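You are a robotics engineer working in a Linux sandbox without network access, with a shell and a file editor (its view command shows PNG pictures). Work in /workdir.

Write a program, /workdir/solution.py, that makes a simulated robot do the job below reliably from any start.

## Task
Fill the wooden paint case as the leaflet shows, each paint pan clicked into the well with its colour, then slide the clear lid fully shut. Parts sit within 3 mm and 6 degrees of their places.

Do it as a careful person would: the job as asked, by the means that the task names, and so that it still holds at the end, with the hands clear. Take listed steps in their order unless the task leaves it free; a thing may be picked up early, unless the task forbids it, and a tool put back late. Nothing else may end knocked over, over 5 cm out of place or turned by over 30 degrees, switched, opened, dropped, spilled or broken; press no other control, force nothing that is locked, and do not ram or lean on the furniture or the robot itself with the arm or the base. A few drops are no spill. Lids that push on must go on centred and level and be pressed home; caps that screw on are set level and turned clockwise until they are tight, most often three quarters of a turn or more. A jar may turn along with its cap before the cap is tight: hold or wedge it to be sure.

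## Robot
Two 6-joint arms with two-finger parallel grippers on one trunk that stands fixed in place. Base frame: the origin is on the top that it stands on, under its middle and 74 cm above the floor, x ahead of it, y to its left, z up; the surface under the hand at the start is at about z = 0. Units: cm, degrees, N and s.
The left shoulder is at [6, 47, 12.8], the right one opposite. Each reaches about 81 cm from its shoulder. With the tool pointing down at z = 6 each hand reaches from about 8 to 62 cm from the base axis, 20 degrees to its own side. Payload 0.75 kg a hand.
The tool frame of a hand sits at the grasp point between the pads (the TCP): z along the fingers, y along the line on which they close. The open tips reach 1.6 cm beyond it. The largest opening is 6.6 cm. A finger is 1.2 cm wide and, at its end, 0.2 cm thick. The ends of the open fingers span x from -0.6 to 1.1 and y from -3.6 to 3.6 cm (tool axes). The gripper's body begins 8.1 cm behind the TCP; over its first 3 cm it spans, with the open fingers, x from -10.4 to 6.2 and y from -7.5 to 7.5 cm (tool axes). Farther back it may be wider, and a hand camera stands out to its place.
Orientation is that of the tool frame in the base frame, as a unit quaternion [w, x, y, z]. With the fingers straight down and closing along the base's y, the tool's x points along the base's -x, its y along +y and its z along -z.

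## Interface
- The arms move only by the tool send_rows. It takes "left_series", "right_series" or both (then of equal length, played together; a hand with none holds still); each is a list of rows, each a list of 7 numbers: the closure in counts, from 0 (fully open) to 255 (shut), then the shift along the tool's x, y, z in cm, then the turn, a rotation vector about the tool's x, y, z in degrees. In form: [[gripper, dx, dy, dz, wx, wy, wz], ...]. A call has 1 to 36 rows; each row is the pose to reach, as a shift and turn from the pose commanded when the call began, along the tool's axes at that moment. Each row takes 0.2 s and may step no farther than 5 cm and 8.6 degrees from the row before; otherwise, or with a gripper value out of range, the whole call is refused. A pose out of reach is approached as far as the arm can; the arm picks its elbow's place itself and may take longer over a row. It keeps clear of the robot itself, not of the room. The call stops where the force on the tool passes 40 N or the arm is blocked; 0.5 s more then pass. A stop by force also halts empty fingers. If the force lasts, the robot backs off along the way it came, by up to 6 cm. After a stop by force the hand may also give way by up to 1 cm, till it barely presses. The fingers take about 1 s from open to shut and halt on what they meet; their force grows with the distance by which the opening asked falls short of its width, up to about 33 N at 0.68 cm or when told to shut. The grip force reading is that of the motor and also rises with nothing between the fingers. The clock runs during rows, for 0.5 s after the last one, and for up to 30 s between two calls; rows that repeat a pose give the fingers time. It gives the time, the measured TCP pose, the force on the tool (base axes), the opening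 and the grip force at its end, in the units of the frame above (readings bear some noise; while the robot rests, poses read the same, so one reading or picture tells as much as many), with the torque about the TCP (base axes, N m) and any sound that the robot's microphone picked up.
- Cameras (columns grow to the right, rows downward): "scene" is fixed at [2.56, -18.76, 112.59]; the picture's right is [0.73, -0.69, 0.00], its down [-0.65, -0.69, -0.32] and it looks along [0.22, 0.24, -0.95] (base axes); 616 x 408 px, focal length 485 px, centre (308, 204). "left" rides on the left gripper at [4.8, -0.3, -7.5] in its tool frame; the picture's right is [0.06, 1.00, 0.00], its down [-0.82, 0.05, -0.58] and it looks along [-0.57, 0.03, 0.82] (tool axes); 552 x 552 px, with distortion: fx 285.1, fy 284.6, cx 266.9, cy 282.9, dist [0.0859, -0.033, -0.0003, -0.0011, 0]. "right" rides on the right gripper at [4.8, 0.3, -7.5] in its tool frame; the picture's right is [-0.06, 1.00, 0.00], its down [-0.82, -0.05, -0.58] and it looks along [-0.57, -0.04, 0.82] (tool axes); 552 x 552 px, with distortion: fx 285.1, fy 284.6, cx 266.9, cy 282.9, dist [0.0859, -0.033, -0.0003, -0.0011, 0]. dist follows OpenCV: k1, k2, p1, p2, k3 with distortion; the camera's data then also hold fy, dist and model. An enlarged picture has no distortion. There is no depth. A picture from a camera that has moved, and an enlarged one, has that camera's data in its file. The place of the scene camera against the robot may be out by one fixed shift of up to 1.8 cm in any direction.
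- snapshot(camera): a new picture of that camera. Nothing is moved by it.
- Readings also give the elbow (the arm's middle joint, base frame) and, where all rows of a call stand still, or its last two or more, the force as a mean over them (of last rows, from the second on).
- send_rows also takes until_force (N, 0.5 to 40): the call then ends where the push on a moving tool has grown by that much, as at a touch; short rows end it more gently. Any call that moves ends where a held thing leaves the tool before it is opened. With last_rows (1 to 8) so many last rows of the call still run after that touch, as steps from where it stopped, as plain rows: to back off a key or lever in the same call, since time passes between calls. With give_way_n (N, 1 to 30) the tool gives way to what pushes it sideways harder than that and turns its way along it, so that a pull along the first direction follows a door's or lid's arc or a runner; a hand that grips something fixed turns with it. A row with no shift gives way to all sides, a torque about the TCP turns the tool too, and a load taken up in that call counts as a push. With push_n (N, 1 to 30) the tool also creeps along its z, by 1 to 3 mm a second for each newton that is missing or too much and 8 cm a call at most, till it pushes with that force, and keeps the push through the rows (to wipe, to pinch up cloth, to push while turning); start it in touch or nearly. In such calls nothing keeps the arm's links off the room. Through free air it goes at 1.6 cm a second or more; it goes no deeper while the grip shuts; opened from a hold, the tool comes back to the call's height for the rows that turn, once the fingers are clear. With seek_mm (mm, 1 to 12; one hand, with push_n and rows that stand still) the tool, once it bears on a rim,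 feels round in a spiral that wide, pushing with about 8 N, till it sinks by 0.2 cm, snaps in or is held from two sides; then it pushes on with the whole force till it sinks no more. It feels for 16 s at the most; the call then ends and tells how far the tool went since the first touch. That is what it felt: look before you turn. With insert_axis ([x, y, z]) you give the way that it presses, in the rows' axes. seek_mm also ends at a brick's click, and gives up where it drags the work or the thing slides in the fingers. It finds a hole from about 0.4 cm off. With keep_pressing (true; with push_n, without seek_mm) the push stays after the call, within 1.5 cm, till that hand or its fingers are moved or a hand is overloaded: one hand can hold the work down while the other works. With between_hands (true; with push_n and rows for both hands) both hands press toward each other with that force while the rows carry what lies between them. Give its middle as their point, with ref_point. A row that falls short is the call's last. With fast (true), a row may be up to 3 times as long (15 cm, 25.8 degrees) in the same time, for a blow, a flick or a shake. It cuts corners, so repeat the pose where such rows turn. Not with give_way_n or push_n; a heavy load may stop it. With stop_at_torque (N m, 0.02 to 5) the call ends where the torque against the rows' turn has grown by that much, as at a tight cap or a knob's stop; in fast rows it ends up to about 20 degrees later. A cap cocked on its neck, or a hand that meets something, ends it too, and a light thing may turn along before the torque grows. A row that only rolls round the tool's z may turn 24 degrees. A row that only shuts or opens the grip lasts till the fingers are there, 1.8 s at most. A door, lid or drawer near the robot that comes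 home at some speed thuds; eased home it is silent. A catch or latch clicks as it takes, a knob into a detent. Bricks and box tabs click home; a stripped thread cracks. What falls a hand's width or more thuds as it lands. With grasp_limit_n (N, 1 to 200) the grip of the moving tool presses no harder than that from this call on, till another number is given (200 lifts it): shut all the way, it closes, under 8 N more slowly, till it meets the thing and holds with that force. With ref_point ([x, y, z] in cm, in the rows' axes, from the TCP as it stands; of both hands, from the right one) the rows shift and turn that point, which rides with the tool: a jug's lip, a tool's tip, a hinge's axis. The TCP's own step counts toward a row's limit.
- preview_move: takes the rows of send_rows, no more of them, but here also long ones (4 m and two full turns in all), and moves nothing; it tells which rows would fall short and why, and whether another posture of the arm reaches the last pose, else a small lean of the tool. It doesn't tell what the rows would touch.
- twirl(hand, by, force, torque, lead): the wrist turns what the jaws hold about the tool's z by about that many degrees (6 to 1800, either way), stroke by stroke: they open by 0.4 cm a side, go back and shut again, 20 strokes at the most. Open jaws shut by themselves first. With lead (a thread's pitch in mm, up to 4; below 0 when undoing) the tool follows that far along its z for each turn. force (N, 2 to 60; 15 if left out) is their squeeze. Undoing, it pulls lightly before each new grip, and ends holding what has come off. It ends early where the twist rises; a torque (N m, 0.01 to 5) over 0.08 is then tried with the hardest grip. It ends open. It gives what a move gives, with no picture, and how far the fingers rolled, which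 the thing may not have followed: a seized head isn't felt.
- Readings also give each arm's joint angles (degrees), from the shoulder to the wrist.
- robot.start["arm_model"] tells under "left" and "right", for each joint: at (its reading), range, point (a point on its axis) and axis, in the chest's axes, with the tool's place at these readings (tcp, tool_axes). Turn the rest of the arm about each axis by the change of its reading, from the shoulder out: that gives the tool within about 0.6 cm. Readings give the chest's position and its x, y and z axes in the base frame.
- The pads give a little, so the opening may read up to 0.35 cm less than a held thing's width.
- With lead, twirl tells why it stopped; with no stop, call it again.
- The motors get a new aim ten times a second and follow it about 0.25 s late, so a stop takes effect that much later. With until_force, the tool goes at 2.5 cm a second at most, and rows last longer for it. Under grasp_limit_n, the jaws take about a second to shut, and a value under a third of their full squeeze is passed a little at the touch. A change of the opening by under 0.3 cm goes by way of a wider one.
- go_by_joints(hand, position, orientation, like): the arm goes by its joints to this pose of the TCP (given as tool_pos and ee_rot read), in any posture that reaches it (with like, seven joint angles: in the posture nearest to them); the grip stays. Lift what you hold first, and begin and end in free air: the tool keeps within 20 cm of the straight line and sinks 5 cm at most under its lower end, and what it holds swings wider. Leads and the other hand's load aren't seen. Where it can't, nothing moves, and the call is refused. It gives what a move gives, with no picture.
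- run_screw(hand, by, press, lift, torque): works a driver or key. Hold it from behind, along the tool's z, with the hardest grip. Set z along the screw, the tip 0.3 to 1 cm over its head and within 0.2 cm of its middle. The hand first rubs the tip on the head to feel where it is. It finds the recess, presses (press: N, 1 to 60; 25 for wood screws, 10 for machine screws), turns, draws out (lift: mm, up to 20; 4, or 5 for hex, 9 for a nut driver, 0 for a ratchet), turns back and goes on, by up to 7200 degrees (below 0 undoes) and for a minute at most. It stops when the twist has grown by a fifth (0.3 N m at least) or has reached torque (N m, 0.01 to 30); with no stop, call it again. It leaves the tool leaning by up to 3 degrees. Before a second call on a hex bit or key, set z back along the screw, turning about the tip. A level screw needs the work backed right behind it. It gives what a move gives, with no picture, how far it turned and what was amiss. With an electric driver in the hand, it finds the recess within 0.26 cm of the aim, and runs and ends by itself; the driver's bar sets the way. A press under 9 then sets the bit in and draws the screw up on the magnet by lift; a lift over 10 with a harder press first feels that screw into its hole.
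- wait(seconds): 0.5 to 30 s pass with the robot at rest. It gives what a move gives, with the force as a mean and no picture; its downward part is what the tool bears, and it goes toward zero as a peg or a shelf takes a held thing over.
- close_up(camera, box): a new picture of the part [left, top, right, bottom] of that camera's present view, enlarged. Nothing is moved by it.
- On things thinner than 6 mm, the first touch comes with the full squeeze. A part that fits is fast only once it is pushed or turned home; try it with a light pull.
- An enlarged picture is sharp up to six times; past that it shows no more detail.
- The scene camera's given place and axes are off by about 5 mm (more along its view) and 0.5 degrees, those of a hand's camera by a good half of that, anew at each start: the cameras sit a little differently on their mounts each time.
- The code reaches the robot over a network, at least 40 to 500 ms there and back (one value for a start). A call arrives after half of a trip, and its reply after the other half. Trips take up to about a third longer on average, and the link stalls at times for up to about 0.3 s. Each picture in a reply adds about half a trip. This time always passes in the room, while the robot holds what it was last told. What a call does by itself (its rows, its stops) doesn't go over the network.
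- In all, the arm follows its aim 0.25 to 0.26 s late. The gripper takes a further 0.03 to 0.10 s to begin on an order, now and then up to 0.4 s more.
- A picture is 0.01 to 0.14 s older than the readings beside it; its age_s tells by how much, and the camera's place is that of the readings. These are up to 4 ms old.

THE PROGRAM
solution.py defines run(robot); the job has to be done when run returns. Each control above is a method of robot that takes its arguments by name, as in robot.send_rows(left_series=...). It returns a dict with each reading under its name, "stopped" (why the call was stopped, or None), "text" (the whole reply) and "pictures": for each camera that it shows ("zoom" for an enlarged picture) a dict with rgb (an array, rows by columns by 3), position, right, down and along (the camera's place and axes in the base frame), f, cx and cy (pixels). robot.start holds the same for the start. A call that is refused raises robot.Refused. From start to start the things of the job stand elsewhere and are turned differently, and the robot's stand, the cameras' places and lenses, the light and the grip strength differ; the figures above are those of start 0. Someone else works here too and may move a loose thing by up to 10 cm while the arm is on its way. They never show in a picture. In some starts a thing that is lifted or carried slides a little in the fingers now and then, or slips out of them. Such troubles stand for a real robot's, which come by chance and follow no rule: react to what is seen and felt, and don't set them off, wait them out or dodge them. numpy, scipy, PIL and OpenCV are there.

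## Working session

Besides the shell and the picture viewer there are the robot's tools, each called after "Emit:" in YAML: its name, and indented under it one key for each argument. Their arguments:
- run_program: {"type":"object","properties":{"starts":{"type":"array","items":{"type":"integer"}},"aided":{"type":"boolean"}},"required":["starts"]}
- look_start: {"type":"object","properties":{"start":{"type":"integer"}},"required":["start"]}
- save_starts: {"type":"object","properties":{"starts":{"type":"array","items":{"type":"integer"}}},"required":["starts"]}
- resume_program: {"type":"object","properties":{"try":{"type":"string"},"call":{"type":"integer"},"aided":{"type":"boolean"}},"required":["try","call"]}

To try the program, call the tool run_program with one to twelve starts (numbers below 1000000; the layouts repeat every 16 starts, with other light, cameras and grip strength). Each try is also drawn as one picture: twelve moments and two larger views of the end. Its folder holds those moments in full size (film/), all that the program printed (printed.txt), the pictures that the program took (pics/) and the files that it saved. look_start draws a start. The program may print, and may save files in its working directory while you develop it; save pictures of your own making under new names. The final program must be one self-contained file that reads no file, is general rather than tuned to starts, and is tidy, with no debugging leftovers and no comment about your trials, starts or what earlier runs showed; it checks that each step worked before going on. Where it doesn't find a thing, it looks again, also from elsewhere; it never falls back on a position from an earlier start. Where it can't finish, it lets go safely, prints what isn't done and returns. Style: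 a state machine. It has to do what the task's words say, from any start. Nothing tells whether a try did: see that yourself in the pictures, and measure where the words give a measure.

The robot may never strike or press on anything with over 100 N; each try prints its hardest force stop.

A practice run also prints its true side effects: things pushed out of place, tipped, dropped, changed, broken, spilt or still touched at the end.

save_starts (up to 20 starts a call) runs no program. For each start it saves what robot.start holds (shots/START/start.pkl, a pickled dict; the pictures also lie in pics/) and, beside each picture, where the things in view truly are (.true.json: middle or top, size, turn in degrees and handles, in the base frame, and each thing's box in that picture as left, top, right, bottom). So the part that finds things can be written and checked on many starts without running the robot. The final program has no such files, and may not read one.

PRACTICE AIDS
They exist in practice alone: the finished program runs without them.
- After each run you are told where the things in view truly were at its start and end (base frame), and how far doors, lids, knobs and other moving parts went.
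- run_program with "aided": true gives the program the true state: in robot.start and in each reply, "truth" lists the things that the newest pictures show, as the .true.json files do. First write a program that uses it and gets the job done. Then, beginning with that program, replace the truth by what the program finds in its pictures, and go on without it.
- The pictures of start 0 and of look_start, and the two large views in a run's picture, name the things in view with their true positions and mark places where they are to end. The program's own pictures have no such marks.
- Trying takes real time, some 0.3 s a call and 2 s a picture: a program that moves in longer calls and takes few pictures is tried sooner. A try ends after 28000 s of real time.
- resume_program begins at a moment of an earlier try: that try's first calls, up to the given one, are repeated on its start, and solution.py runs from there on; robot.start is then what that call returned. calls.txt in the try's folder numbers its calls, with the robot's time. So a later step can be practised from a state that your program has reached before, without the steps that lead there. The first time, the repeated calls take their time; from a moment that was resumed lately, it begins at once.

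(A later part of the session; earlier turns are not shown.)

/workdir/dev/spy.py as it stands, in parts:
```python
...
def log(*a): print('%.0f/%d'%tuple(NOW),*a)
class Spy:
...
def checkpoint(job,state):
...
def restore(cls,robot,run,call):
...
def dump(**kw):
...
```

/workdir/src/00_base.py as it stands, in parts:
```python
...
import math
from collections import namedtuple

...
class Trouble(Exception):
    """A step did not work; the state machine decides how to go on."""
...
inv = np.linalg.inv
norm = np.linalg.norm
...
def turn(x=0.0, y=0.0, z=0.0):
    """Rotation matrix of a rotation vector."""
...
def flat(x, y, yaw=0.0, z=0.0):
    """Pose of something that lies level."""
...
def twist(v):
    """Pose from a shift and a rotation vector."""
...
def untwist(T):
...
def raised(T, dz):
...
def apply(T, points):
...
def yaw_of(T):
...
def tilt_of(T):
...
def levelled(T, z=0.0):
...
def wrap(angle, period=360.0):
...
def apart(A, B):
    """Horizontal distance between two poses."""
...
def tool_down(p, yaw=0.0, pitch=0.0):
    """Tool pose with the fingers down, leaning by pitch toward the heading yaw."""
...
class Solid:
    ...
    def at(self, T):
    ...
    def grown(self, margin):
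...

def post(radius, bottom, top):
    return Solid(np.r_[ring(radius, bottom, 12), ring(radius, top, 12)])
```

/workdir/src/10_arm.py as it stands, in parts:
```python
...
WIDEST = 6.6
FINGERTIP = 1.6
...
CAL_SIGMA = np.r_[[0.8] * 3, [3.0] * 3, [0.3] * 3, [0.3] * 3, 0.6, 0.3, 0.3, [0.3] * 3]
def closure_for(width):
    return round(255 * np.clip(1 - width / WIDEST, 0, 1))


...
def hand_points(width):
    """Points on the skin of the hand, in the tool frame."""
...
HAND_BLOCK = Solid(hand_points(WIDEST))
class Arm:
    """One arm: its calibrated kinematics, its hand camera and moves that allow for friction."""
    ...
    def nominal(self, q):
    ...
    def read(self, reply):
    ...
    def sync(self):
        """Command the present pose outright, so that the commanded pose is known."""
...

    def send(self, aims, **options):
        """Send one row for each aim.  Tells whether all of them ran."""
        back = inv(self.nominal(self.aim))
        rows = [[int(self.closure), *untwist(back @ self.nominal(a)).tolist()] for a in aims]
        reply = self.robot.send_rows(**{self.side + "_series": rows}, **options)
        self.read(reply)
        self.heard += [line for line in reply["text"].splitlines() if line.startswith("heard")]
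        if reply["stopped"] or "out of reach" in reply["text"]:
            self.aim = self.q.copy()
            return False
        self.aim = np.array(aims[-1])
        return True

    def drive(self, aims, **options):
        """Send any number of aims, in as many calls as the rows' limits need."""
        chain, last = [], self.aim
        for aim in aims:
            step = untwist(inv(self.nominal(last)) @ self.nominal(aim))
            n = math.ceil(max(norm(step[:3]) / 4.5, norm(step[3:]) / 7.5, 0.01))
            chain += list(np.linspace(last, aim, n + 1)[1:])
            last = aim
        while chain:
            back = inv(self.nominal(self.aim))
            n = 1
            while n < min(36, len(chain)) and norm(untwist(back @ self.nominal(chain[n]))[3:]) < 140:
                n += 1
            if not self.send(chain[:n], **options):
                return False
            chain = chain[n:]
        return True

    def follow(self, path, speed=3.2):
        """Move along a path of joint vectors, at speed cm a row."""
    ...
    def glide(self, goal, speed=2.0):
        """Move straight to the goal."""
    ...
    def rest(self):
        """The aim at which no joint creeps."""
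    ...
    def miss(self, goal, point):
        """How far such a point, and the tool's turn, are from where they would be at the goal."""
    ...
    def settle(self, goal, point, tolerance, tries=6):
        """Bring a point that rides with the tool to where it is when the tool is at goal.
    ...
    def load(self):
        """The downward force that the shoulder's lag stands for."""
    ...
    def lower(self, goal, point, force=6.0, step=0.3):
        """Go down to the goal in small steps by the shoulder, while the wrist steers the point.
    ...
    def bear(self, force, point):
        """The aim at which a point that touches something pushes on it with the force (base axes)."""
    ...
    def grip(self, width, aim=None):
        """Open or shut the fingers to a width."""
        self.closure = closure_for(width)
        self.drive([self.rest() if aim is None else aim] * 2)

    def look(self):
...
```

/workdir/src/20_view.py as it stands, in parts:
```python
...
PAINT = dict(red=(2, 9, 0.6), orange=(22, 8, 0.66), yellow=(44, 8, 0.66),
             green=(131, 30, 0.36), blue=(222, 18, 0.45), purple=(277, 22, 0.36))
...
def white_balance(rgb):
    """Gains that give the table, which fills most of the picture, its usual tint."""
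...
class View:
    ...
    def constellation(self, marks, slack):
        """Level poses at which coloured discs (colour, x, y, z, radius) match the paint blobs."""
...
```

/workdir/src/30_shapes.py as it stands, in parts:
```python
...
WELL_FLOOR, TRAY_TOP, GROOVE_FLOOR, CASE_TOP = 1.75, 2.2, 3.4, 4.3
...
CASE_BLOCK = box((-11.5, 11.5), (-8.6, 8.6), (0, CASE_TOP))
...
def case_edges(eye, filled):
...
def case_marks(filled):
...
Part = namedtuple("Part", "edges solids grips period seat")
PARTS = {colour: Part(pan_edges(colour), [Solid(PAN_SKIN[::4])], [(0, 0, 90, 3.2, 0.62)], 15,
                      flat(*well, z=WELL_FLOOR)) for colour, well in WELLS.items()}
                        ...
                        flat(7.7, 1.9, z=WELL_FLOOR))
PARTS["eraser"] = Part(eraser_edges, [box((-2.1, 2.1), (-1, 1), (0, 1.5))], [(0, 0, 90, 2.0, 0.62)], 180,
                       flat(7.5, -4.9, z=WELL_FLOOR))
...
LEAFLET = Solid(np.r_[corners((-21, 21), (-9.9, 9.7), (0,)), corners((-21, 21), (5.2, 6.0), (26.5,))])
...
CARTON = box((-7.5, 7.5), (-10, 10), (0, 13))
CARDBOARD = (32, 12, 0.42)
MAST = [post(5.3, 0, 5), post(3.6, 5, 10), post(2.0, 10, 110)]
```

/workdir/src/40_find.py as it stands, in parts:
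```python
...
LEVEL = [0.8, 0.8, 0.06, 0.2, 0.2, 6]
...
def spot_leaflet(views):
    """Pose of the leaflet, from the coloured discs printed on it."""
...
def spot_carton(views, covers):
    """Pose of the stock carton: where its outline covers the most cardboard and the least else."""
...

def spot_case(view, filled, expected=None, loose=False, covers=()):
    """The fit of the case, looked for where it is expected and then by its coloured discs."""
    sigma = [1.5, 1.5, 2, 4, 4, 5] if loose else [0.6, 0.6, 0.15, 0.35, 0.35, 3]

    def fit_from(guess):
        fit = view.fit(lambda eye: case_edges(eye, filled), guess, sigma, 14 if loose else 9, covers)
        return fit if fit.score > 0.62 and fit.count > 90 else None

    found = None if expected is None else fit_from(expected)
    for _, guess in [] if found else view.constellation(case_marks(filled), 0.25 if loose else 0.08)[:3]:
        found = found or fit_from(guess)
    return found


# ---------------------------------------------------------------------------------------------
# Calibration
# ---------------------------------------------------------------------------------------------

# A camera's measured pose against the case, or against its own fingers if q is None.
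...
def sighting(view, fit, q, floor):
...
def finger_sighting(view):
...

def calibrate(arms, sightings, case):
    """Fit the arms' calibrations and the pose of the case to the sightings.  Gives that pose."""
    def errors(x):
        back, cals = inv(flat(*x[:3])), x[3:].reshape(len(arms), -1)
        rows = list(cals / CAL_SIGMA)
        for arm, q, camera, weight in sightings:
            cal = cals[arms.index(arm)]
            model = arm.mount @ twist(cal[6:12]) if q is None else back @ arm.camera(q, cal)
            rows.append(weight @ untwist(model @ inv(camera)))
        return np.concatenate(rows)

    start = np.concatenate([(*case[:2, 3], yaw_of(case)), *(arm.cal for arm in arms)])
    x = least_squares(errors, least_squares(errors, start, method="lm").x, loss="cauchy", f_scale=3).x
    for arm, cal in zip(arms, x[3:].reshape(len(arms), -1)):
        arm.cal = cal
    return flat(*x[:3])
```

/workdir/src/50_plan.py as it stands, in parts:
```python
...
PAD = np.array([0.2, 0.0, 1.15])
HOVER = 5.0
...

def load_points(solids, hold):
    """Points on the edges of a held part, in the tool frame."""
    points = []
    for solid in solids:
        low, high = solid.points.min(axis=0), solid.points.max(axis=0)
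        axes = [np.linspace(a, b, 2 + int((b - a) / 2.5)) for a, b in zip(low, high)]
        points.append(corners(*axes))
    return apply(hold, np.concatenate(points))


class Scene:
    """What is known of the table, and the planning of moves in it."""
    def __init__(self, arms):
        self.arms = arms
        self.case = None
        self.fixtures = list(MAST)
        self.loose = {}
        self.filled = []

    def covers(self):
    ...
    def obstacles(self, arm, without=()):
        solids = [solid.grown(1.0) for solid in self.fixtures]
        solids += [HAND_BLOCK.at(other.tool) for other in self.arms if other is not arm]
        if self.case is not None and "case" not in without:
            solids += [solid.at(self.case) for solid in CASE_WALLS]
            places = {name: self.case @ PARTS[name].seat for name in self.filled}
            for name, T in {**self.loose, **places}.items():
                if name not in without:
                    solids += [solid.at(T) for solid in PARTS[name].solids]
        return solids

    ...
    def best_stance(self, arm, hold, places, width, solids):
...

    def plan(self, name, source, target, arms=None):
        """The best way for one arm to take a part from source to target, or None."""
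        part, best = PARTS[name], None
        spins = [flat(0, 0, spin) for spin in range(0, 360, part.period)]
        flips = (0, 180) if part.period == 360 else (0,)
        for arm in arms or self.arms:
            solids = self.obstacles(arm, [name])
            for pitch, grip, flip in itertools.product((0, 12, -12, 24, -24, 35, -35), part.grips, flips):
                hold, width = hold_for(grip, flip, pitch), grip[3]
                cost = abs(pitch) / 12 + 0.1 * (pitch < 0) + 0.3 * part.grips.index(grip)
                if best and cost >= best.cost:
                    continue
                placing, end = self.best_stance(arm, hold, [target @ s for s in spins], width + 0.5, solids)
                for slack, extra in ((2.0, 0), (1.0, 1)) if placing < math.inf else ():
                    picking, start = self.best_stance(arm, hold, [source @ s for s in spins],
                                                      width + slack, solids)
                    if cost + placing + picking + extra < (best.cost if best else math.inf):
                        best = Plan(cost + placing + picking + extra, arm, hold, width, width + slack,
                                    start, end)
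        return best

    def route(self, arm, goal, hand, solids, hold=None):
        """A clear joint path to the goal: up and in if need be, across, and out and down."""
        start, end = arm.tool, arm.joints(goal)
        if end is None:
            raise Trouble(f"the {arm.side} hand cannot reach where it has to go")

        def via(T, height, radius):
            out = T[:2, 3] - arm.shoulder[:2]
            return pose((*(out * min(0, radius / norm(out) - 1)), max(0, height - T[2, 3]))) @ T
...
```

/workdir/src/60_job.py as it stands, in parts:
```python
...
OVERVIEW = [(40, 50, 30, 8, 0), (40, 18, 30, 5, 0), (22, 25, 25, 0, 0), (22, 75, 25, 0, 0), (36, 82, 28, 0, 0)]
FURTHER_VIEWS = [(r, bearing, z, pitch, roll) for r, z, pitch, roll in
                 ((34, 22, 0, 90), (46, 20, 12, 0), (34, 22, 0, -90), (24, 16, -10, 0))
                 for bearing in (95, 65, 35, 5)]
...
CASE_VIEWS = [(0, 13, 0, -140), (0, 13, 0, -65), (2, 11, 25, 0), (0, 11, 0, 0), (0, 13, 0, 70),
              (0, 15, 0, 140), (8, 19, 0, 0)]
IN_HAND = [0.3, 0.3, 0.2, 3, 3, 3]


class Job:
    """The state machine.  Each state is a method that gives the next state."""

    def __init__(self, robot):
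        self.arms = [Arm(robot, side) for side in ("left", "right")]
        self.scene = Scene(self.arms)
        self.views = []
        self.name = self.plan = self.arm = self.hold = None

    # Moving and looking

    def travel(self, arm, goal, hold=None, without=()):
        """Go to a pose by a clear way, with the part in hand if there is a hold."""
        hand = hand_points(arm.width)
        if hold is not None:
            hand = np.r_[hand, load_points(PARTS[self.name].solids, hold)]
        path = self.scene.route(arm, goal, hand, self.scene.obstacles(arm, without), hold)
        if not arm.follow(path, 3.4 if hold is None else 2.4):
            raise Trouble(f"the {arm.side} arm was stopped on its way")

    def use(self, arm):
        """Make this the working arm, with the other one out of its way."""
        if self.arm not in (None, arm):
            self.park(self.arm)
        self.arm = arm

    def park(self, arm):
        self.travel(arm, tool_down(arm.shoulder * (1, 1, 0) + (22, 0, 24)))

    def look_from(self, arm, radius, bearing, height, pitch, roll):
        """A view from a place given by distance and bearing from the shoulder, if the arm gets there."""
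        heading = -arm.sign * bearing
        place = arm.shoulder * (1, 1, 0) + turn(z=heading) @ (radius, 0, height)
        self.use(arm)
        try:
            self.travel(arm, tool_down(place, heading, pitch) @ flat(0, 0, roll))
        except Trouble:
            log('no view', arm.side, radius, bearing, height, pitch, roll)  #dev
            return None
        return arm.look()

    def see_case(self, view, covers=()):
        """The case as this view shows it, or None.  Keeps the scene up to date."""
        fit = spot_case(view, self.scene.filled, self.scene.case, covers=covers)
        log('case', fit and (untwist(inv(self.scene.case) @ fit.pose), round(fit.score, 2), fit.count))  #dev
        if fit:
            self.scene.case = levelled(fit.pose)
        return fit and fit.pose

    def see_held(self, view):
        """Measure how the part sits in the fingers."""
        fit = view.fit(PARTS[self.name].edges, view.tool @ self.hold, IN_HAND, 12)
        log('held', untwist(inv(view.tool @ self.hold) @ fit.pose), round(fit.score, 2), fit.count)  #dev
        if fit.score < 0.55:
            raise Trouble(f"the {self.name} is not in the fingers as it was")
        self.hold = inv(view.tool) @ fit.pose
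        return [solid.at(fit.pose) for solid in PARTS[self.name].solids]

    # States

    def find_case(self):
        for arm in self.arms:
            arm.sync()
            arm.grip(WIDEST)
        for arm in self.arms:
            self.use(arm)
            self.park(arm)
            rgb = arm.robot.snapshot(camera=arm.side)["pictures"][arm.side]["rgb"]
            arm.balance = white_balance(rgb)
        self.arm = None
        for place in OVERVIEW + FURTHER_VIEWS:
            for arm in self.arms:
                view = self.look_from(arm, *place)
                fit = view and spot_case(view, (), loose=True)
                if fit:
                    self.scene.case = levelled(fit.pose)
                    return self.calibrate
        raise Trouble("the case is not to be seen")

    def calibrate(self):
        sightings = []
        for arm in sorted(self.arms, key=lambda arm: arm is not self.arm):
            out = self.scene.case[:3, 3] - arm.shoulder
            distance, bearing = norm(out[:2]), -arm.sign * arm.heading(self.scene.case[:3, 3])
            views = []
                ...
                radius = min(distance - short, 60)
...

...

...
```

```bash
cd /workdir; python3 - <<'E'
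p='src/10_arm.py'; s=open(p).read()
s=s.replace('''    def send(self, aims, **options):
        """Send one row for each aim.  Tells whether all of them ran."""
        back = inv(self.nominal(self.aim))
        rows = [[int(self.closure), *untwist(back @ self.nominal(a)).tolist()] for a in aims]
        reply = self.robot.send_rows(**{self.side + "_series": rows}, **options)
''','''    def send(self, aims, closure=None):
        """Send one row for each aim, then one for a new closure.  Tells whether all of them ran."""
        back = inv(self.nominal(self.aim))
        rows = [[self.closure, *untwist(back @ self.nominal(a)).tolist()] for a in aims]
        if closure is not None:
            self.closure = closure
            rows.append([closure, *rows[-1][1:]])
        reply = self.robot.send_rows(**{self.side + "_series": rows})
''')
s=s.replace('def drive(self, aims, **options):','def drive(self, aims):').replace('self.send(chain[:n], **options)','self.send(chain[:n])')
s=s.replace('''        self.closure = closure_for(width)
        self.drive([self.rest() if aim is None else aim] * 2)
''','''        self.send([self.rest() if aim is None else aim], closure_for(width))
''')
s=s.replace("return round(255 * np.clip(1 - width / WIDEST, 0, 1))","return int(round(255 * np.clip(1 - width / WIDEST, 0, 1)))")
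open(p,'w').write(s)

p='src/30_shapes.py'; s=open(p).read()
s=s.replace("[(0, 0, 90, 3.2, 0.62)]","[(0, 0, 90, 3.2, 0.75)]").replace("[(0, 0, 90, 2.0, 0.62)]","[(0, 0, 90, 2.0, 0.7)]")
s=s.replace("MAST = [post","ARM_BASE = [post(8.0, 0, 17)]\nMAST = [post")
s=s.replace("\n\n\n\n\n# grips","\n\n\n# grips")
open(p,'w').write(s)

p='src/40_find.py'; s=open(p).read()
a=s.index('def spot_case'); b=s.index('# ----',a)
s=s[:a]+'''def spot_case(view, filled, expected=None, loose=False, covers=()):
    """The fit of the case, looked for where it is expected and then by its coloured discs."""
    sigma = [1.5, 1.5, 2, 4, 4, 5] if loose else [0.6, 0.6, 0.07, 0.25, 0.25, 3]

    def fit_from(guess, least):
        parts = [solid.at(guess @ PARTS[name].seat).grown(-0.25) for name in filled
                 for solid in PARTS[name].solids]
        fit = view.fit(lambda eye: case_edges(eye, filled), guess, sigma, 14 if loose else 9,
                       [*covers, *parts])
        return fit if fit.score > 0.62 and fit.count > least else None

    found = None if expected is None else fit_from(expected, 60)
    for _, guess in [] if found else view.constellation(case_marks(filled), 0.25 if loose else 0.08)[:3]:
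        found = found or fit_from(guess, 90)
    return found


'''+s[b:]
a=s.index('def calibrate(')
s=s[:a]+'''def calibrate(arms, sightings, case):
    """Fit the arms' calibrations and the pose of the case to the sightings.

    Gives that pose, and for each sighting whether it agrees with the result.
    """
    def errors(x):
        back, cals = inv(flat(*x[:3])), x[3:].reshape(len(arms), -1)
        rows = list(cals / CAL_SIGMA)
        for arm, q, camera, weight in sightings:
            cal = cals[arms.index(arm)]
            model = arm.mount @ twist(cal[6:12]) if q is None else back @ arm.camera(q, cal)
            rows.append(weight @ untwist(model @ inv(camera)))
        return np.concatenate(rows)

    start = np.concatenate([(*case[:2, 3], yaw_of(case)), *(arm.cal for arm in arms)])
    x = least_squares(errors, least_squares(errors, start, method="lm").x, loss="cauchy", f_scale=3).x
    for arm, cal in zip(arms, x[3:].reshape(len(arms), -1)):
        arm.cal = cal
    misses = norm(errors(x)[len(x) - 3:].reshape(-1, 6), axis=1)
    log('misses', misses.round(0))  #dev
    return flat(*x[:3]), misses < 12
'''
open(p,'w').write(s)

p='src/50_plan.py'; s=open(p).read()
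s=s.replace("self.fixtures = list(MAST)","self.fixtures = MAST + [solid.at(flat(*arm.shoulder[:2])) for arm in arms for solid in ARM_BASE]")
s=s.replace('''        solids += [HAND_BLOCK.at(other.tool) for other in self.arms if other is not arm]
''','''        if "hand" not in without:
            solids += [HAND_BLOCK.at(other.tool) for other in self.arms if other is not arm]
''')
s=s.replace('solids = self.obstacles(arm, [name])','solids = self.obstacles(arm, [name, "hand"])')
s=s.replace('''    def plan(self, name, source, target, arms=None):
        """The best way for one arm to take a part from source to target, or None."""
        part, best = PARTS[name], None
        spins = [flat(0, 0, spin) for spin in range(0, 360, part.period)]
''','''    def plan(self, name, source, target, arms=None):
        """The best way for one arm to take a part from source to target, or None."""
        part, best, spins = PARTS[name], None, spins_of(name)
''')
s=s.replace('''def load_points(''','''def spins_of(name):
    """The turns after which a part looks the same."""
    return [flat(0, 0, spin) for spin in range(0, 360, PARTS[name].period)]


def load_points(''')
s=s.replace('''    def route(self''','''    def free_spots(self, name, near):
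        """Level poses at which a part would lie clear of everything else, the nearest first."""
        part, solids = PARTS[name], self.obstacles(None, [name, "hand"]) + [CASE_BLOCK.at(self.case)]
        points = load_points(part.solids, np.eye(4))
        spots = [flat(x, y, yaw) for x in range(16, 50, 4) for y in range(-40, 41, 4)
                 for yaw in range(0, part.period, 45)]
        for spot in sorted(spots, key=lambda spot: apart(spot, near)):
            if min(solid.distance(apply(spot, points)).min() for solid in solids) > 2.5:
                yield spot

    def plan_relay(self, name, source, target):
        """A way to take a part to a free spot from which it can be taken on to the target, or None."""
        options = []
        for spot in itertools.islice(self.free_spots(name, flat(28, 0)), 120):
            second = self.plan(name, spot, target)
            first = second and self.plan(name, source, spot)
            if first:
                options.append((first.cost + second.cost, first))
                if options[-1][0] < 2.5 or len(options) > 10:
                    break
        return min(options, key=lambda option: option[0])[1] if options else None

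    def route(self''')
open(p,'w').write(s)

p='src/60_job.py'; s=open(p).read()
a=s.index('class Job:')
s=s[:a]+'''class Job:
    """The state machine.  Each state is a method that gives the next state."""

    def __init__(self, robot):
        self.arms = [Arm(robot, side) for side in ("left", "right")]
        self.scene = Scene(self.arms)
        self.views = []
        self.troubles = Counter()
        self.name = "case"    # what is being worked on
        self.arm = None       # the working arm
        self.plan = None
        self.hold = None      # pose of the held part in the tool frame
        self.spot = None      # where the held part is to be set down, if not in the case
        self.goal = None      # the pose that the part is being brought to

    def run(self, state):
        while state:
            log('STATE', state.__name__, self.name); checkpoint(self, state.__name__)  #dev
            try:
                state = state()
            except Trouble as trouble:
                print(f"Trouble: {trouble}.")
                self.troubles[self.name] += 1
                state = self.recover if self.troubles[self.name] <= PATIENCE else self.give_up

    # Moving and looking

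    def travel(self, arm, goal, without=()):
        """Go to a pose by a clear way, with the part in hand if there is one."""
        hand, hold = hand_points(arm.width), self.hold if arm is self.arm else None
        if hold is not None:
            hand = np.r_[hand, load_points(PARTS[self.name].solids, hold)]
        path = self.scene.route(arm, goal, hand, self.scene.obstacles(arm, without), hold)
        if not arm.follow(path, 3.4 if hold is None else 2.4):
            raise Trouble(f"the {arm.side} arm was stopped on its way")

    def rise(self, arm, height, speed=2.0):
        """Go straight up till the fingertips are at that height."""
        lacking = height - apply(arm.tool, (0, 0, FINGERTIP))[2]
        if lacking > 0:
            arm.glide(raised(arm.tool, lacking), speed)

    def use(self, arm):
        """Make this the working arm, with the other one out of its way."""
        if self.arm not in (None, arm):
            self.park(self.arm)
        self.arm = arm

    def park(self, arm):
        self.travel(arm, tool_down(arm.shoulder * (1, 1, 0) + (22, 0, 24)))

    def look_from(self, arm, radius, bearing, height, pitch, roll):
        """A view from a place given by distance and bearing from the shoulder, if the arm gets there."""
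        heading = -arm.sign * bearing
        place = arm.shoulder * (1, 1, 0) + turn(z=heading) @ (radius, 0, height)
        self.use(arm)
        try:
            self.travel(arm, tool_down(place, heading, pitch) @ flat(0, 0, roll))
        except Trouble:
            log('no view', arm.side, radius, bearing, height, pitch, roll)  #dev
            return None
        return arm.look()

    def views_of(self, place, arms):
        """Views of a place, first from near by and then of the whole table."""
        arms = sorted(arms, key=lambda arm: norm(place - arm.shoulder) - 12 * (arm is self.arm))
        for arm in arms:
            distance, bearing = norm((place - arm.shoulder)[:2]), -arm.sign * arm.heading(place)
            for height, roll in ((17, 0), (13, 90), (13, -90)) if distance < 70 else ():
                radius = np.clip(distance - 2, 20, 55)
                yield self.look_from(arm, radius, bearing, height, max(0, 1.6 * (radius - 47)), roll)
        for places in (OVERVIEW, FURTHER_VIEWS):
            for arm in arms:
                for place in places:
                    yield self.look_from(arm, *place)

    def held_solids(self, view):
        solids = [] if self.hold is None else PARTS[self.name].solids
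        return [solid.at(view.tool @ self.hold) for solid in solids]

    def see_case(self, view):
        """The case as this view shows it, or None.  Keeps the scene up to date."""
        fit = spot_case(view, self.scene.filled, self.scene.case, covers=self.held_solids(view))
        log('case', fit and (untwist(inv(self.scene.case) @ fit.pose), round(fit.score, 2), fit.count))  #dev
        if fit:
            self.scene.case = levelled(fit.pose)
        return fit and fit.pose

    def see_held(self, view):
        """Measure how the part sits in the fingers."""
        fit = view.fit(PARTS[self.name].edges, view.tool @ self.hold, IN_HAND, 12)
        log('held', untwist(inv(view.tool @ self.hold) @ fit.pose), round(fit.score, 2), fit.count)  #dev
        if fit.score < 0.55:
            raise Trouble(f"the {self.name} is not in the fingers as it was")
        self.hold = inv(view.tool) @ fit.pose

    def holds_something(self):
        return self.arm.closure == 255 and self.arm.width > 0.1

    # Getting to know the arms and the table

    def wake(self):
        for arm in self.arms:
            arm.sync()
            arm.grip(WIDEST)
        for arm in self.arms:
            self.park(arm)
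            arm.balance = white_balance(arm.robot.snapshot(camera=arm.side)["pictures"][arm.side]["rgb"])
        return self.find_case

    def find_case(self):
        for place in OVERVIEW + FURTHER_VIEWS:
            for arm in self.arms:
                view = self.look_from(arm, *place)
                fit = view and spot_case(view, (), loose=True)
                if fit:
                    self.scene.case = levelled(fit.pose)
                    return self.calibrate
        raise Trouble("the case is not to be seen")

    def calibrate(self):
        sightings, self.views = [], []
        for arm in sorted(self.arms, key=lambda arm: arm is not self.arm):
            out = self.scene.case[:3, 3] - arm.shoulder
            distance, bearing = norm(out[:2]), -arm.sign * arm.heading(self.scene.case[:3, 3])
            views = []
            for short, height, pitch, roll in CASE_VIEWS:
                radius = min(distance - short, 60)
                lean = max(pitch, 1.6 * (radius - 50) + height - 12, 2 * (distance - radius - 10))
                views.append(self.look_from(arm, radius, bearing, height, min(lean, 35), roll))
            views += [self.look_from(arm, *place) for place in OVERVIEW]
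            for view in filter(None, views):
                fit = spot_case(view, (), loose=True)
                if fit:
                    sightings.append(sighting(view, fit, view.q, [0.015] * 3 + [0.08] * 3))
                self.views.append(view)
            for view in self.views[-2:]:
                sightings += finger_sighting(view)
        case, agreed = calibrate(self.arms, sightings, self.scene.case)
        for arm in self.arms:
            votes = [vote for vote, seen in zip(agreed, sightings) if seen.arm is arm]
            if sum(votes) < max(6, 0.75 * len(votes)):
                raise Trouble("the views of the case do not agree")
        self.scene.case = case
        log('case', untwist(self.scene.case), *(arm.cal for arm in self.arms))  #dev
        return self.survey

    def survey(self):
        scene = self.scene
        for view in self.views:
            view.place()
        leaflet = spot_leaflet(self.views)
        if leaflet is not None:
            scene.fixtures.append(LEAFLET.at(leaflet))
        carton = spot_carton(self.views, scene.covers())
        if carton is not None:
            scene.fixtures.append(CARTON.at(carton).grown(0.7))
        log('leaflet', leaflet is not None and untwist(leaflet), 'carton', carton is not None and untwist(carton))  #dev
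        high = [view for view in self.views if view.eye[2] > 25]
        for name in PARTS:
            fits = list(filter(None, (spot(view, name, scene.covers()) for view in high)))
            if fits:
                scene.loose[name] = levelled(max(fits, key=lambda fit: fit.count * fit.score ** 2).pose)
            log(name, len(fits), fits and untwist(scene.loose[name])[[0, 1, 5]])  #dev
        self.views = []
        return self.choose

    # Fetching a part

    def choose(self):
        todo = [name for name in PARTS if name not in self.scene.filled]
        if not todo:
            return self.finish
        self.name = todo[0]
        return self.approach if self.name in self.scene.loose else self.search

    def search(self):
        scene, name = self.scene, self.name
        last = scene.loose.pop(name, self.arm.tool)[:3, 3]
        self.arm.closure = 0
        for view in filter(None, self.views_of(last, self.arms)):
            self.see_case(view)
            fit = spot(view, name, scene.covers())
            if fit:
                scene.loose[name] = levelled(fit.pose)
                return self.approach
        raise Trouble(f"the {name} is not to be seen")

    def approach(self):
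        scene, name = self.scene, self.name
        source, target = scene.loose[name], scene.case @ PARTS[name].seat
        direct = scene.plan(name, source, target)
        self.plan = plan = direct or scene.plan_relay(name, source, target)
        if plan is None:
            raise Trouble(f"no hand can take the {name} to its place")
        self.spot = None if direct else plan.target
        self.use(plan.arm)
        log('plan', name, plan.arm.side, round(plan.cost, 2), untwist(plan.source @ inv(plan.hold))[:3], 'pitch', round(180 - tilt_of(plan.hold)), 'relay', self.spot is not None and untwist(self.spot))  #dev
        plan.arm.closure = closure_for(plan.opening)
        self.travel(plan.arm, raised(plan.source @ inv(plan.hold), HOVER))
        return self.grasp

    def grasp(self):
        arm, name, plan = self.arm, self.name, self.plan
        fit = arm.look().fit(PARTS[name].edges, plan.source, LEVEL, 14)
        log('part', untwist(inv(plan.source) @ fit.pose), round(fit.score, 2), fit.count)  #dev
        if fit.score < 0.6:
            print(f"The {name} is no longer where it was seen.")
            return self.search
        goal = levelled(fit.pose, plan.source[2, 3]) @ inv(plan.hold)
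        arm.glide(raised(goal, 1.5), 1.5)
        arm.settle(raised(goal, 1.5), PAD, (0.2, 0.2, 0.6, 2, 2, 2))
        arm.glide(raised(goal, 0.5), 0.7)
        if arm.lower(goal, PAD) > 0.35:
            raise Trouble(f"the fingers do not get down round the {name}")
        arm.grip(0)
        log('grasped', arm.miss(goal, PAD), arm.width)  #dev
        if not plan.width - 0.45 < arm.width < plan.width + 0.3 or not self.holds_something():
            raise Trouble(f"the fingers did not close on the {name}")
        self.hold = inv(arm.tool) @ goal @ plan.hold
        self.hold[1, 3] = plan.hold[1, 3]
        del self.scene.loose[name]
        if not arm.glide(raised(arm.tool, max(1.5, CASE_TOP + 1 - plan.source[2, 3])), 1.5):
            raise Trouble(f"the {name} was not lifted")
        return self.carry if self.spot is None else self.set_down

    def bring_over(self, target, height):
        """Carry the held part to above the target, turned as suits the arm.  Gives that turn of it."""
        arm, scene = self.arm, self.scene
        places = [target @ spin for spin in spins_of(self.name)]
        cost, place = scene.best_stance(arm, self.hold, places, self.plan.width + 0.5,
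                                        scene.obstacles(arm, [self.name]))
        if cost == math.inf:
            raise Trouble(f"the {self.name} cannot be put in its place as it is held")
        self.travel(arm, raised(place @ inv(self.hold), height))
        return inv(target) @ place

    def release(self):
        """Let go of the part and lift the hand off it."""
        self.hold = None
        self.arm.grip(self.plan.width + 0.7, self.arm.aim)

    def set_down(self):
        arm = self.arm
        place = self.spot @ self.bring_over(self.spot, 5.3)
        self.see_held(arm.look())
        arm.glide(raised(place @ inv(self.hold), 0.6), 1.0)
        arm.lower(raised(place @ inv(self.hold), -0.1), self.hold[:3, 3], 3.0)
        self.scene.loose[self.name] = levelled(arm.tool @ self.hold)
        self.release()
        self.rise(arm, 6)
        return self.choose

    # Putting a part in the case

    def carry(self):
        arm, scene, seat = self.arm, self.scene, PARTS[self.name].seat
        spin = self.bring_over(scene.case @ seat, 4.3)
        expected, view = scene.case, arm.look()
        self.see_held(view)
        case = self.see_case(view)
        if case is None:
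            return self.regain_case
        if apart(case @ seat, expected @ seat) > 0.8:
            return self.carry
        self.goal = case @ seat @ spin
        return self.insert

    def regain_case(self):
        for view in filter(None, self.views_of(self.scene.case[:3, 3], [self.arm])):
            if self.see_case(view) is not None:
                return self.carry
        raise Trouble("the case is not to be seen")

    def insert(self):
        arm, name = self.arm, self.name
        arm.glide(raised(self.goal @ inv(self.hold), 1.4), 1.2)
        self.see_held(arm.look())
        goal, point = self.goal @ inv(self.hold), self.hold[:3, 3]
        arm.settle(raised(goal, 1.2), point, (0.12, 0.12, 0.35, 1.5, 1.5, 1.0))
        arm.heard.clear()
        left = arm.lower(raised(goal, 0.1), point) + 0.1
        log('left', left, arm.miss(goal, point))  #dev
        if not self.holds_something():
            raise Trouble(f"the {name} slipped out of the fingers")
        self.release()
        return self.press

    def press(self):
        arm, name = self.arm, self.name
        top = PARTS[name].solids[0].points[:, 2].max()
        goal = self.goal @ inv(self.plan.hold)
        goal = raised(goal, WELL_FLOOR + top - apply(goal, (0.35, 0, FINGERTIP))[2])
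        arm.glide(raised(goal, 1.2), 1.2)
        tr(self, name)  #dev
        arm.grip(0.4)
        arm.glide(raised(goal, 0.4), 0.8)
        arm.lower(raised(goal, -0.3), PAD, 3.0)
        arm.drive([arm.bear((0, 0, -10), PAD)] * 3)
        log('pressed', arm.miss(goal, PAD), arm.load(), arm.heard)  #dev
        arm.closure = 0
        arm.glide(raised(goal, 1.0), 1.0)
        self.rise(arm, 9)
        return self.check

    def check(self):
        arm, name = self.arm, self.name
        view = arm.look()
        self.scene.filled.append(name)
        case = self.see_case(view)
        seat = (self.scene.case if case is None else case) @ PARTS[name].seat
        fit = view.fit(PARTS[name].edges, seat, [0.3, 0.3, 0.3, 5, 5, 3], 8)
        log('final', untwist(inv(seat) @ fit.pose), round(fit.score, 2), fit.count); tr(self, name)  #dev
        return self.choose

    # Endings

    def recover(self):
        return None

    def give_up(self):
        return None

    def finish(self):
        return None
'''
s=s.replace("IN_HAND = [0.3, 0.3, 0.2, 3, 3, 3]\n","IN_HAND = [0.3, 0.3, 0.2, 3, 3, 3]\nPATIENCE = 6\n")
open(p,'w').write(s)
p='src/00_base.py'; s=open(p).read()
s=s.replace("from collections import namedtuple","from collections import Counter, namedtuple").replace("\n\n\n\n\ndef post","\n\n\ndef post")
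open(p,'w').write(s.rstrip()+'\n\n\n')
E
cat >> dev/spy.py <<'E'
LONG=dict(palette='mixing palette',brush='paint brush',eraser='eraser',lid='clear sliding lid',case='wooden paint case',**{c:c+' paint pan' for c in PAINT})
def tr(job,name,shoot=True):
    r=job.arm.robot
    if not r.truth: return
    if shoot: r.snapshot(camera=job.arm.side)
    t=r.truth.get(LONG[name]); c=r.truth['wooden paint case']
    if t: log('   truth',name,apply(inv(flat(*c['centre'][:2],c['yaw'])),t['centre'])-(PARTS[name].seat[:3,3]*(1,1,0)),'yaw',wrap(t['yaw']-c['yaw'],PARTS[name].period),'tilt',t['tilt'],t['foot_top_z'],'case',c['centre'],c['yaw'],c['tilt'])
def main(robot,cls,resume=None):
    robot=Spy(robot)
    if resume: job,state=restore(cls,robot,*resume)
    else: job=cls(robot); state=job.wake
    try: job.run(state)
    except Exception: traceback.print_exc(file=__import__('sys').stdout)
    dump(); print('\n'*1+'.'*1500)
E
cat > dev/ex4.py <<'E'
class Ex(Job):
    def choose(self):
        s=super().choose()
        return None if self.name=='lid' else s
def run(robot): main(robot,Ex)
E
dev/build.sh dev/spy.py dev/ex4.py
```

```text
(no output)
```

Emit:
run_program:
  starts: [4]
  aided: true

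```text
start 4: the program ran to its end; ended at 402 s after 336 calls; force stops 0; side effects: none; picture: runs/011_start4/film.png
truly, at the start (base frame, cm): wooden paint case middle [34.0, 4.0, 2.2], turned -90.0 degrees; mixing palette middle [19.7, -28.6, 0.8], turned -32.0 degrees; paint brush middle [38.6, -13.4, 0.6], turned -165.0 degrees; eraser middle [25.1, -12.7, 0.8], turned 171.0 degrees; clear sliding lid middle [38.3, -38.9, 1.1], turned 113.0 degrees; yellow paint pan middle [22.0, 20.3, 0.8], turned -151.0 degrees; orange paint pan middle [30.6, 29.0, 0.8], turned 108.0 degrees; red paint pan middle [21.9, -3.7, 0.8], turned -70.0 degrees; purple paint pan middle [17.7, 4.7, 0.8], turned -128.0 degrees; blue paint pan middle [41.9, 26.1, 0.8], turned 13.0 degrees; green paint pan middle [34.3, 21.9, 0.8], turned -78.0 degrees; leaflet middle [61.1, 4.0, 13.3], turned -90.0 degrees
truly, at the end (base frame, cm): wooden paint case middle [33.9, 3.9, 2.2], turned -91.0 degrees; mixing palette middle [35.8, -3.8, 2.5], turned 89.0 degrees; paint brush middle [28.9, 7.4, 2.5], turned -91.0 degrees; eraser middle [29.0, -3.5, 2.5], turned -91.0 degrees; clear sliding lid middle [38.3, -38.9, 1.1], turned 113.0 degrees; yellow paint pan middle [38.4, 11.2, 2.5], turned -175.0 degrees; orange paint pan middle [38.3, 6.2, 2.5], turned 142.0 degrees; red paint pan middle [38.2, 1.2, 2.5], turned -76.0 degrees; purple paint pan middle [33.4, 11.2, 2.5], turned -130.0 degrees; blue paint pan middle [33.3, 6.2, 2.5], turned -20.0 degrees; green paint pan middle [33.2, 1.2, 2.5], turned -88.0 degrees; leaflet middle [61.1, 4.0, 13.3], turned -90.0 degrees
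16  0.15] 2.5
389/320    lower [ 0.05  0.11  0.6  -0.58  0.26  0.01] 3.5
390/321    lower [ 0.06  0.13  0.59 -0.58  0.28 -0.15] 5.2
390/322 left 0.68568485853923 [ 0.07  0.13  0.69 -0.66  0.36 -0.14]
392/323 STATE press brush
393/325    truth brush [-0.61 -0.06  2.5 ] yaw 0.0 tilt 0 [2.0, 3.1] case [34.0, 4.0, 2.2] -91.0 0
395/327    lower [-0.05 -0.02  0.67 -0.45  0.12  0.04] -15.3
396/328    lower [ 0.11  0.34  0.66  0.6  -0.3  -0.1 ] 0.6
397/329    lower [ 0.    0.09  0.58 -0.29 -0.05  0.02] 1.0
397/330    lower [ 0.01  0.09  0.56 -0.37  0.03  0.04] 2.3
398/331    lower [ 0.02  0.09  0.56 -0.37  0.03  0.04] 4.5
399/332 pressed [-0.    0.09  0.24 -0.62 -0.06  0.2 ] 8.815712373420395 []
402/334 STATE check brush
402/335 case (array([-0.05, -0.11, -0.04,  0.17, -0.03,  0.25]), np.float64(0.92), 238)
402/335 final [-0.01 -0.07  0.39 -0.59  2.34  0.07] 0.85 105
402/336    truth brush [-0.61 -0.16  2.5 ] yaw 0.0 tilt 0 [2.0, 3.1] case [33.9, 3.9, 2.2] -91.0 0
402/336 STATE choose brush

.........................................................................................................................................................................................................................................................................................................................................................................................................................................................................................................................................................................................................................................................................................................................................................................................................................................................................................................................................................................................................................................................................................................................................................................................................................................................................................................................................................................................................................................................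...................................................................................................
```

```bash
cd /workdir; grep -v "^\.\.\." runs/011_start4/printed.txt | cut -c1-170 | awk 'NR<=120'
```

```text
0/0 STATE wake case
10/8 STATE find_case case
13/10 STATE calibrate case
92/62 misses [3. 3. 3. 2. 2. 3. 2. 2. 3. 2. 0. 0. 2. 2. 1. 1. 2. 2. 2. 2. 1. 0. 1.]
92/62 case [ 34.4    3.95   0.     0.     0.   -89.92] [ 0.93 -0.17  0.22 -2.9  -1.29  0.8   0.2  -0.2  -0.3   0.06  0.11  0.08  0.07  0.18  0.11  0.14  0.09  0.  ] [-0.6
92/62 STATE survey case
92/62 leaflet [ 61.37   3.89   0.    -0.    -0.   -90.13] carton [ 64.76 -46.28   0.     0.     0.    -4.5 ]
92/62 red 6 [22.25 -3.83 20.96]
92/62 orange 3 [30.98 29.01 69.98]
92/62 yellow 4 [22.36 20.23 70.44]
92/62 green 7 [ 34.72  21.83 127.69]
92/62 blue 4 [42.2  26.06 92.2 ]
92/62 purple 8 [ 18.15   4.65 105.51]
92/62 palette 2 [ 20.09 -28.63 147.86]
92/62 eraser 5 [ 25.53 -12.72 172.03]
92/62 brush 4 [  39.04  -13.4  -164.82]
92/62 lid 1 [ 38.74 -38.99 113.45]
92/62 STATE choose case
92/62 STATE approach red
116/63 plan red left 1.29 [22.21 -3.81  2.5 ] pitch 12 relay False
120/64 STATE grasp red
120/65 part [ 0.02  0.01 -0.07 -0.01  0.05  0.  ] 1.0 48
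123/67    lower [-0.08  0.04  0.45  0.19  0.18  0.09] -0.8
124/68    lower [-0.03  0.09 -0.02  0.43  0.13  0.03] -1.5
125/69 grasped [-0.06  0.08 -0.04  0.43  0.13  0.03] 3.05
127/70 STATE carry red
130/72 held [-0.05 -0.02 -0.03 -0.58  1.36  0.  ] 1.0 42
130/72 case (array([ 0.01, -0.03,  0.02, -0.22, -0.04,  0.02]), np.float64(0.99), 281)
130/72 STATE insert red
131/74 held [-0.05 -0.01  0.04 -0.31  0.39 -0.  ] 1.0 42
133/76    lower [-0.01  0.1   1.05 -0.02  0.56 -0.08] -7.0
134/77    lower [ 0.23 -0.18  1.05 -0.69 -0.21 -0.01] 0.8
135/78    lower [-0.07 -0.    0.49  0.44 -0.01 -0.02] -1.2
136/79    lower [-0.1   0.01  0.19  0.41  0.36  0.01] -0.9
136/80    lower [ 0.01 -0.01  0.1   0.26  0.27  0.12] 0.2
137/81    lower [ 0.02 -0.02  0.05  0.27  0.25 -0.02] 0.7
137/81 left 0.15165147268971682 [ 0.02 -0.02  0.15  0.27  0.25 -0.02]
138/82 STATE press red
140/84    truth red [ 0.  -0.   2.6] yaw -1.0 tilt 0 [1.8, 3.3] case [34.0, 4.0, 2.2] -90.0 0
142/86    lower [-0.   -0.06  0.66  0.13  0.24 -0.37] -2.4
143/87    lower [0.   0.02 0.46 0.31 0.23 0.24] -0.3
144/88    lower [0.02 0.   0.44 0.31 0.23 0.24] 1.6
145/89    >> ['heard: snap']
145/89    lower [ 0.02 -0.01  0.35  0.38  0.3  -0.34] 3.3
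146/90 pressed [ 0.03  0.    0.03  0.01  0.73 -0.27] 10.495210788629935 ['heard: snap']
148/92 STATE check red
148/93 case (array([-0.01,  0.02, -0.02, -0.13, -0.04, -0.03]), np.float64(1.0), 365)
148/93 final [ 0.02 -0.   -0.16 -1.68 -0.44  0.  ] 1.0 48
148/94    truth red [ 0.  -0.   2.5] yaw -1.0 tilt 0 [1.7, 3.2] case [34.0, 4.0, 2.2] -90.0 0
148/94 STATE choose red
148/94 STATE approach orange
148/94 plan orange left 0.17 [31.14 28.9   2.35] pitch 0 relay False
151/95 STATE grasp orange
151/96 part [ 0.04 -0.01 -0.05 -0.    0.03  0.  ] 1.0 48
154/98    lower [-0.02 -0.07  0.45  0.08  0.12  0.17] -2.9
155/99    lower [ 0.03 -0.1   0.24  0.12  0.22 -0.07] -0.7
156/100    lower [-0.01  0.01 -0.09  0.51  0.7  -0.06] -3.8
157/101 grasped [ 0.02  0.03 -0.08  0.59  0.55 -0.31] 3.05
158/102 STATE carry orange
162/104 held [-0.06 -0.01  0.   -0.16  1.79 -0.  ] 1.0 42
162/104 case (array([ 0.01, -0.01, -0.02, -0.15, -0.18, -0.15]), np.float64(0.98), 311)
162/104 STATE insert orange
163/106 held [-0.02 -0.    0.03 -0.08  0.48 -0.  ] 1.0 42
163/106    lower [-0.08  0.06  1.23  0.19  0.74 -0.07] -1.8
164/107    lower [ 0.04  0.03  0.86  0.43  0.4  -0.05] -2.3
165/108    lower [ 0.18 -0.12  0.83  0.1  -0.06 -0.04] 0.7
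166/109    lower [ 0.   -0.19  0.52  0.21  0.4   0.08] 0.2
166/110    lower [-0.1   0.04  0.11  0.89  0.87  0.09] -0.5
167/111    lower [ 0.02 -0.05 -0.03  0.78  0.63 -0.13] -1.2
167/111 left 0.07244426286017394 [ 0.02 -0.05  0.07  0.78  0.63 -0.13]
168/112    >> ['heard: snap']
168/112 STATE press orange
169/114    truth orange [ 0.  -0.   2.5] yaw -7.0 tilt 0 [1.7, 3.2] case [34.0, 4.0, 2.2] -90.0 0
172/116    lower [-0.05 -0.05  0.7   0.12 -0.07 -0.14] -0.4
173/117    lower [ 0.08  0.04  0.43 -0.12  0.25  0.22] 0.6
174/118    lower [0.07 0.04 0.26 0.11 0.26 0.22] 1.6
174/119    lower [0.07 0.04 0.27 0.23 0.15 0.1 ] 3.8
175/120 pressed [ 0.06  0.04 -0.04  0.23  0.15 -0.01] 10.081543437215885 ['heard: snap']
178/122 STATE check orange
178/123 case (array([ 0.01, -0.  , -0.06, -0.11, -0.09,  0.1 ]), np.float64(0.97), 390)
178/123 final [ 0.   -0.06 -0.02 -1.83 -0.13  0.  ] 1.0 48
178/124    truth orange [ 0.  -0.   2.5] yaw -7.0 tilt 0 [1.7, 3.2] case [34.0, 4.0, 2.2] -90.0 0
178/124 STATE choose orange
178/124 STATE approach yellow
178/124 plan yellow left 1.28 [22.44 20.05  2.35] pitch 0 relay False
182/125 STATE grasp yellow
182/126 part [ 0.04 -0.   -0.04 -0.    0.02  0.  ] 1.0 48
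185/128    lower [-0.01  0.02  0.45 -0.13 -0.03 -0.04] 0.5
185/129    lower [-0.03  0.07  0.07  0.25  0.13 -0.08] -1.1
187/130 grasped [-0.02  0.08  0.03  0.26  0.13 -0.08] 3.04
188/131 STATE carry yellow
191/133 held [-0.07 -0.01  0.01 -0.17  1.43 -0.  ] 0.95 39
191/133 case (array([-0.02,  0.02,  0.  , -0.19, -0.03,  0.07]), np.float64(0.83), 288)
191/133 STATE insert yellow
193/135 held [ 0.02  0.   -0.    0.17 -0.73 -0.  ] 1.0 40
193/135    lower [-0.05 -0.08  1.23 -0.8  -0.13 -0.02] -0.6
194/136    lower [ 0.07 -0.09  1.04 -0.55 -0.2  -0.02] -1.0
194/137    lower [ 0.06  0.12  0.65  0.18 -0.27 -0.09] -0.7
195/138    lower [-0.03 -0.01  0.35  0.02  0.05 -0.16] -0.8
196/139    lower [-0.01  0.    0.1   0.1   0.12 -0.06] 0.0
197/140    lower [ 0.06 -0.06  0.    0.03  0.04 -0.06] -0.4
197/140 left 0.10199581209052191 [ 0.06 -0.06  0.1   0.03  0.04 -0.06]
198/141 STATE press yellow
199/143    truth yellow [-0.  -0.   2.6] yaw 5.0 tilt 0 [1.8, 3.3] case [34.0, 4.0, 2.2] -90.0 0
202/145    lower [ 0.02  0.09  0.64 -0.07 -0.23 -0.04] 1.9
202/146    >> ['heard: snap']
202/146    lower [-0.05  0.09  0.26  0.25  0.26  0.05] -0.1
203/147    lower [0.02 0.03 0.26 0.08 0.25 0.05] 1.9
204/148    lower [ 0.13 -0.05  0.22  0.02 -0.31 -0.1 ] 4.9
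205/149 pressed [ 0.14 -0.06 -0.09  0.02 -0.31 -0.1 ] 9.665670749008791 ['heard: snap']
208/151 STATE check yellow
208/152 case (array([ 0.05,  0.07,  0.  , -0.15, -0.17, -0.42]), np.float64(0.9), 545)
208/152 final [-0.02  0.01 -0.06 -0.37  0.7   0.  ] 1.0 48
208/153    truth yellow [ 0.1 -0.   2.5] yaw 5.0 tilt 0 [1.7, 3.2] case [34.1, 4.0, 2.2] -90.0 0
208/153 STATE choose yellow
208/153 STATE approach green
208/153 plan green left 0.12 [34.88 21.71  2.35] pitch 0 relay False
210/154 STATE grasp green
210/155 part [-0.01 -0.01 -0.04 -0.01  0.02  0.  ] 1.0 48
213/157    lower [-0.06  0.02  0.47 -0.16 -0.14 -0.21] 2.2
```

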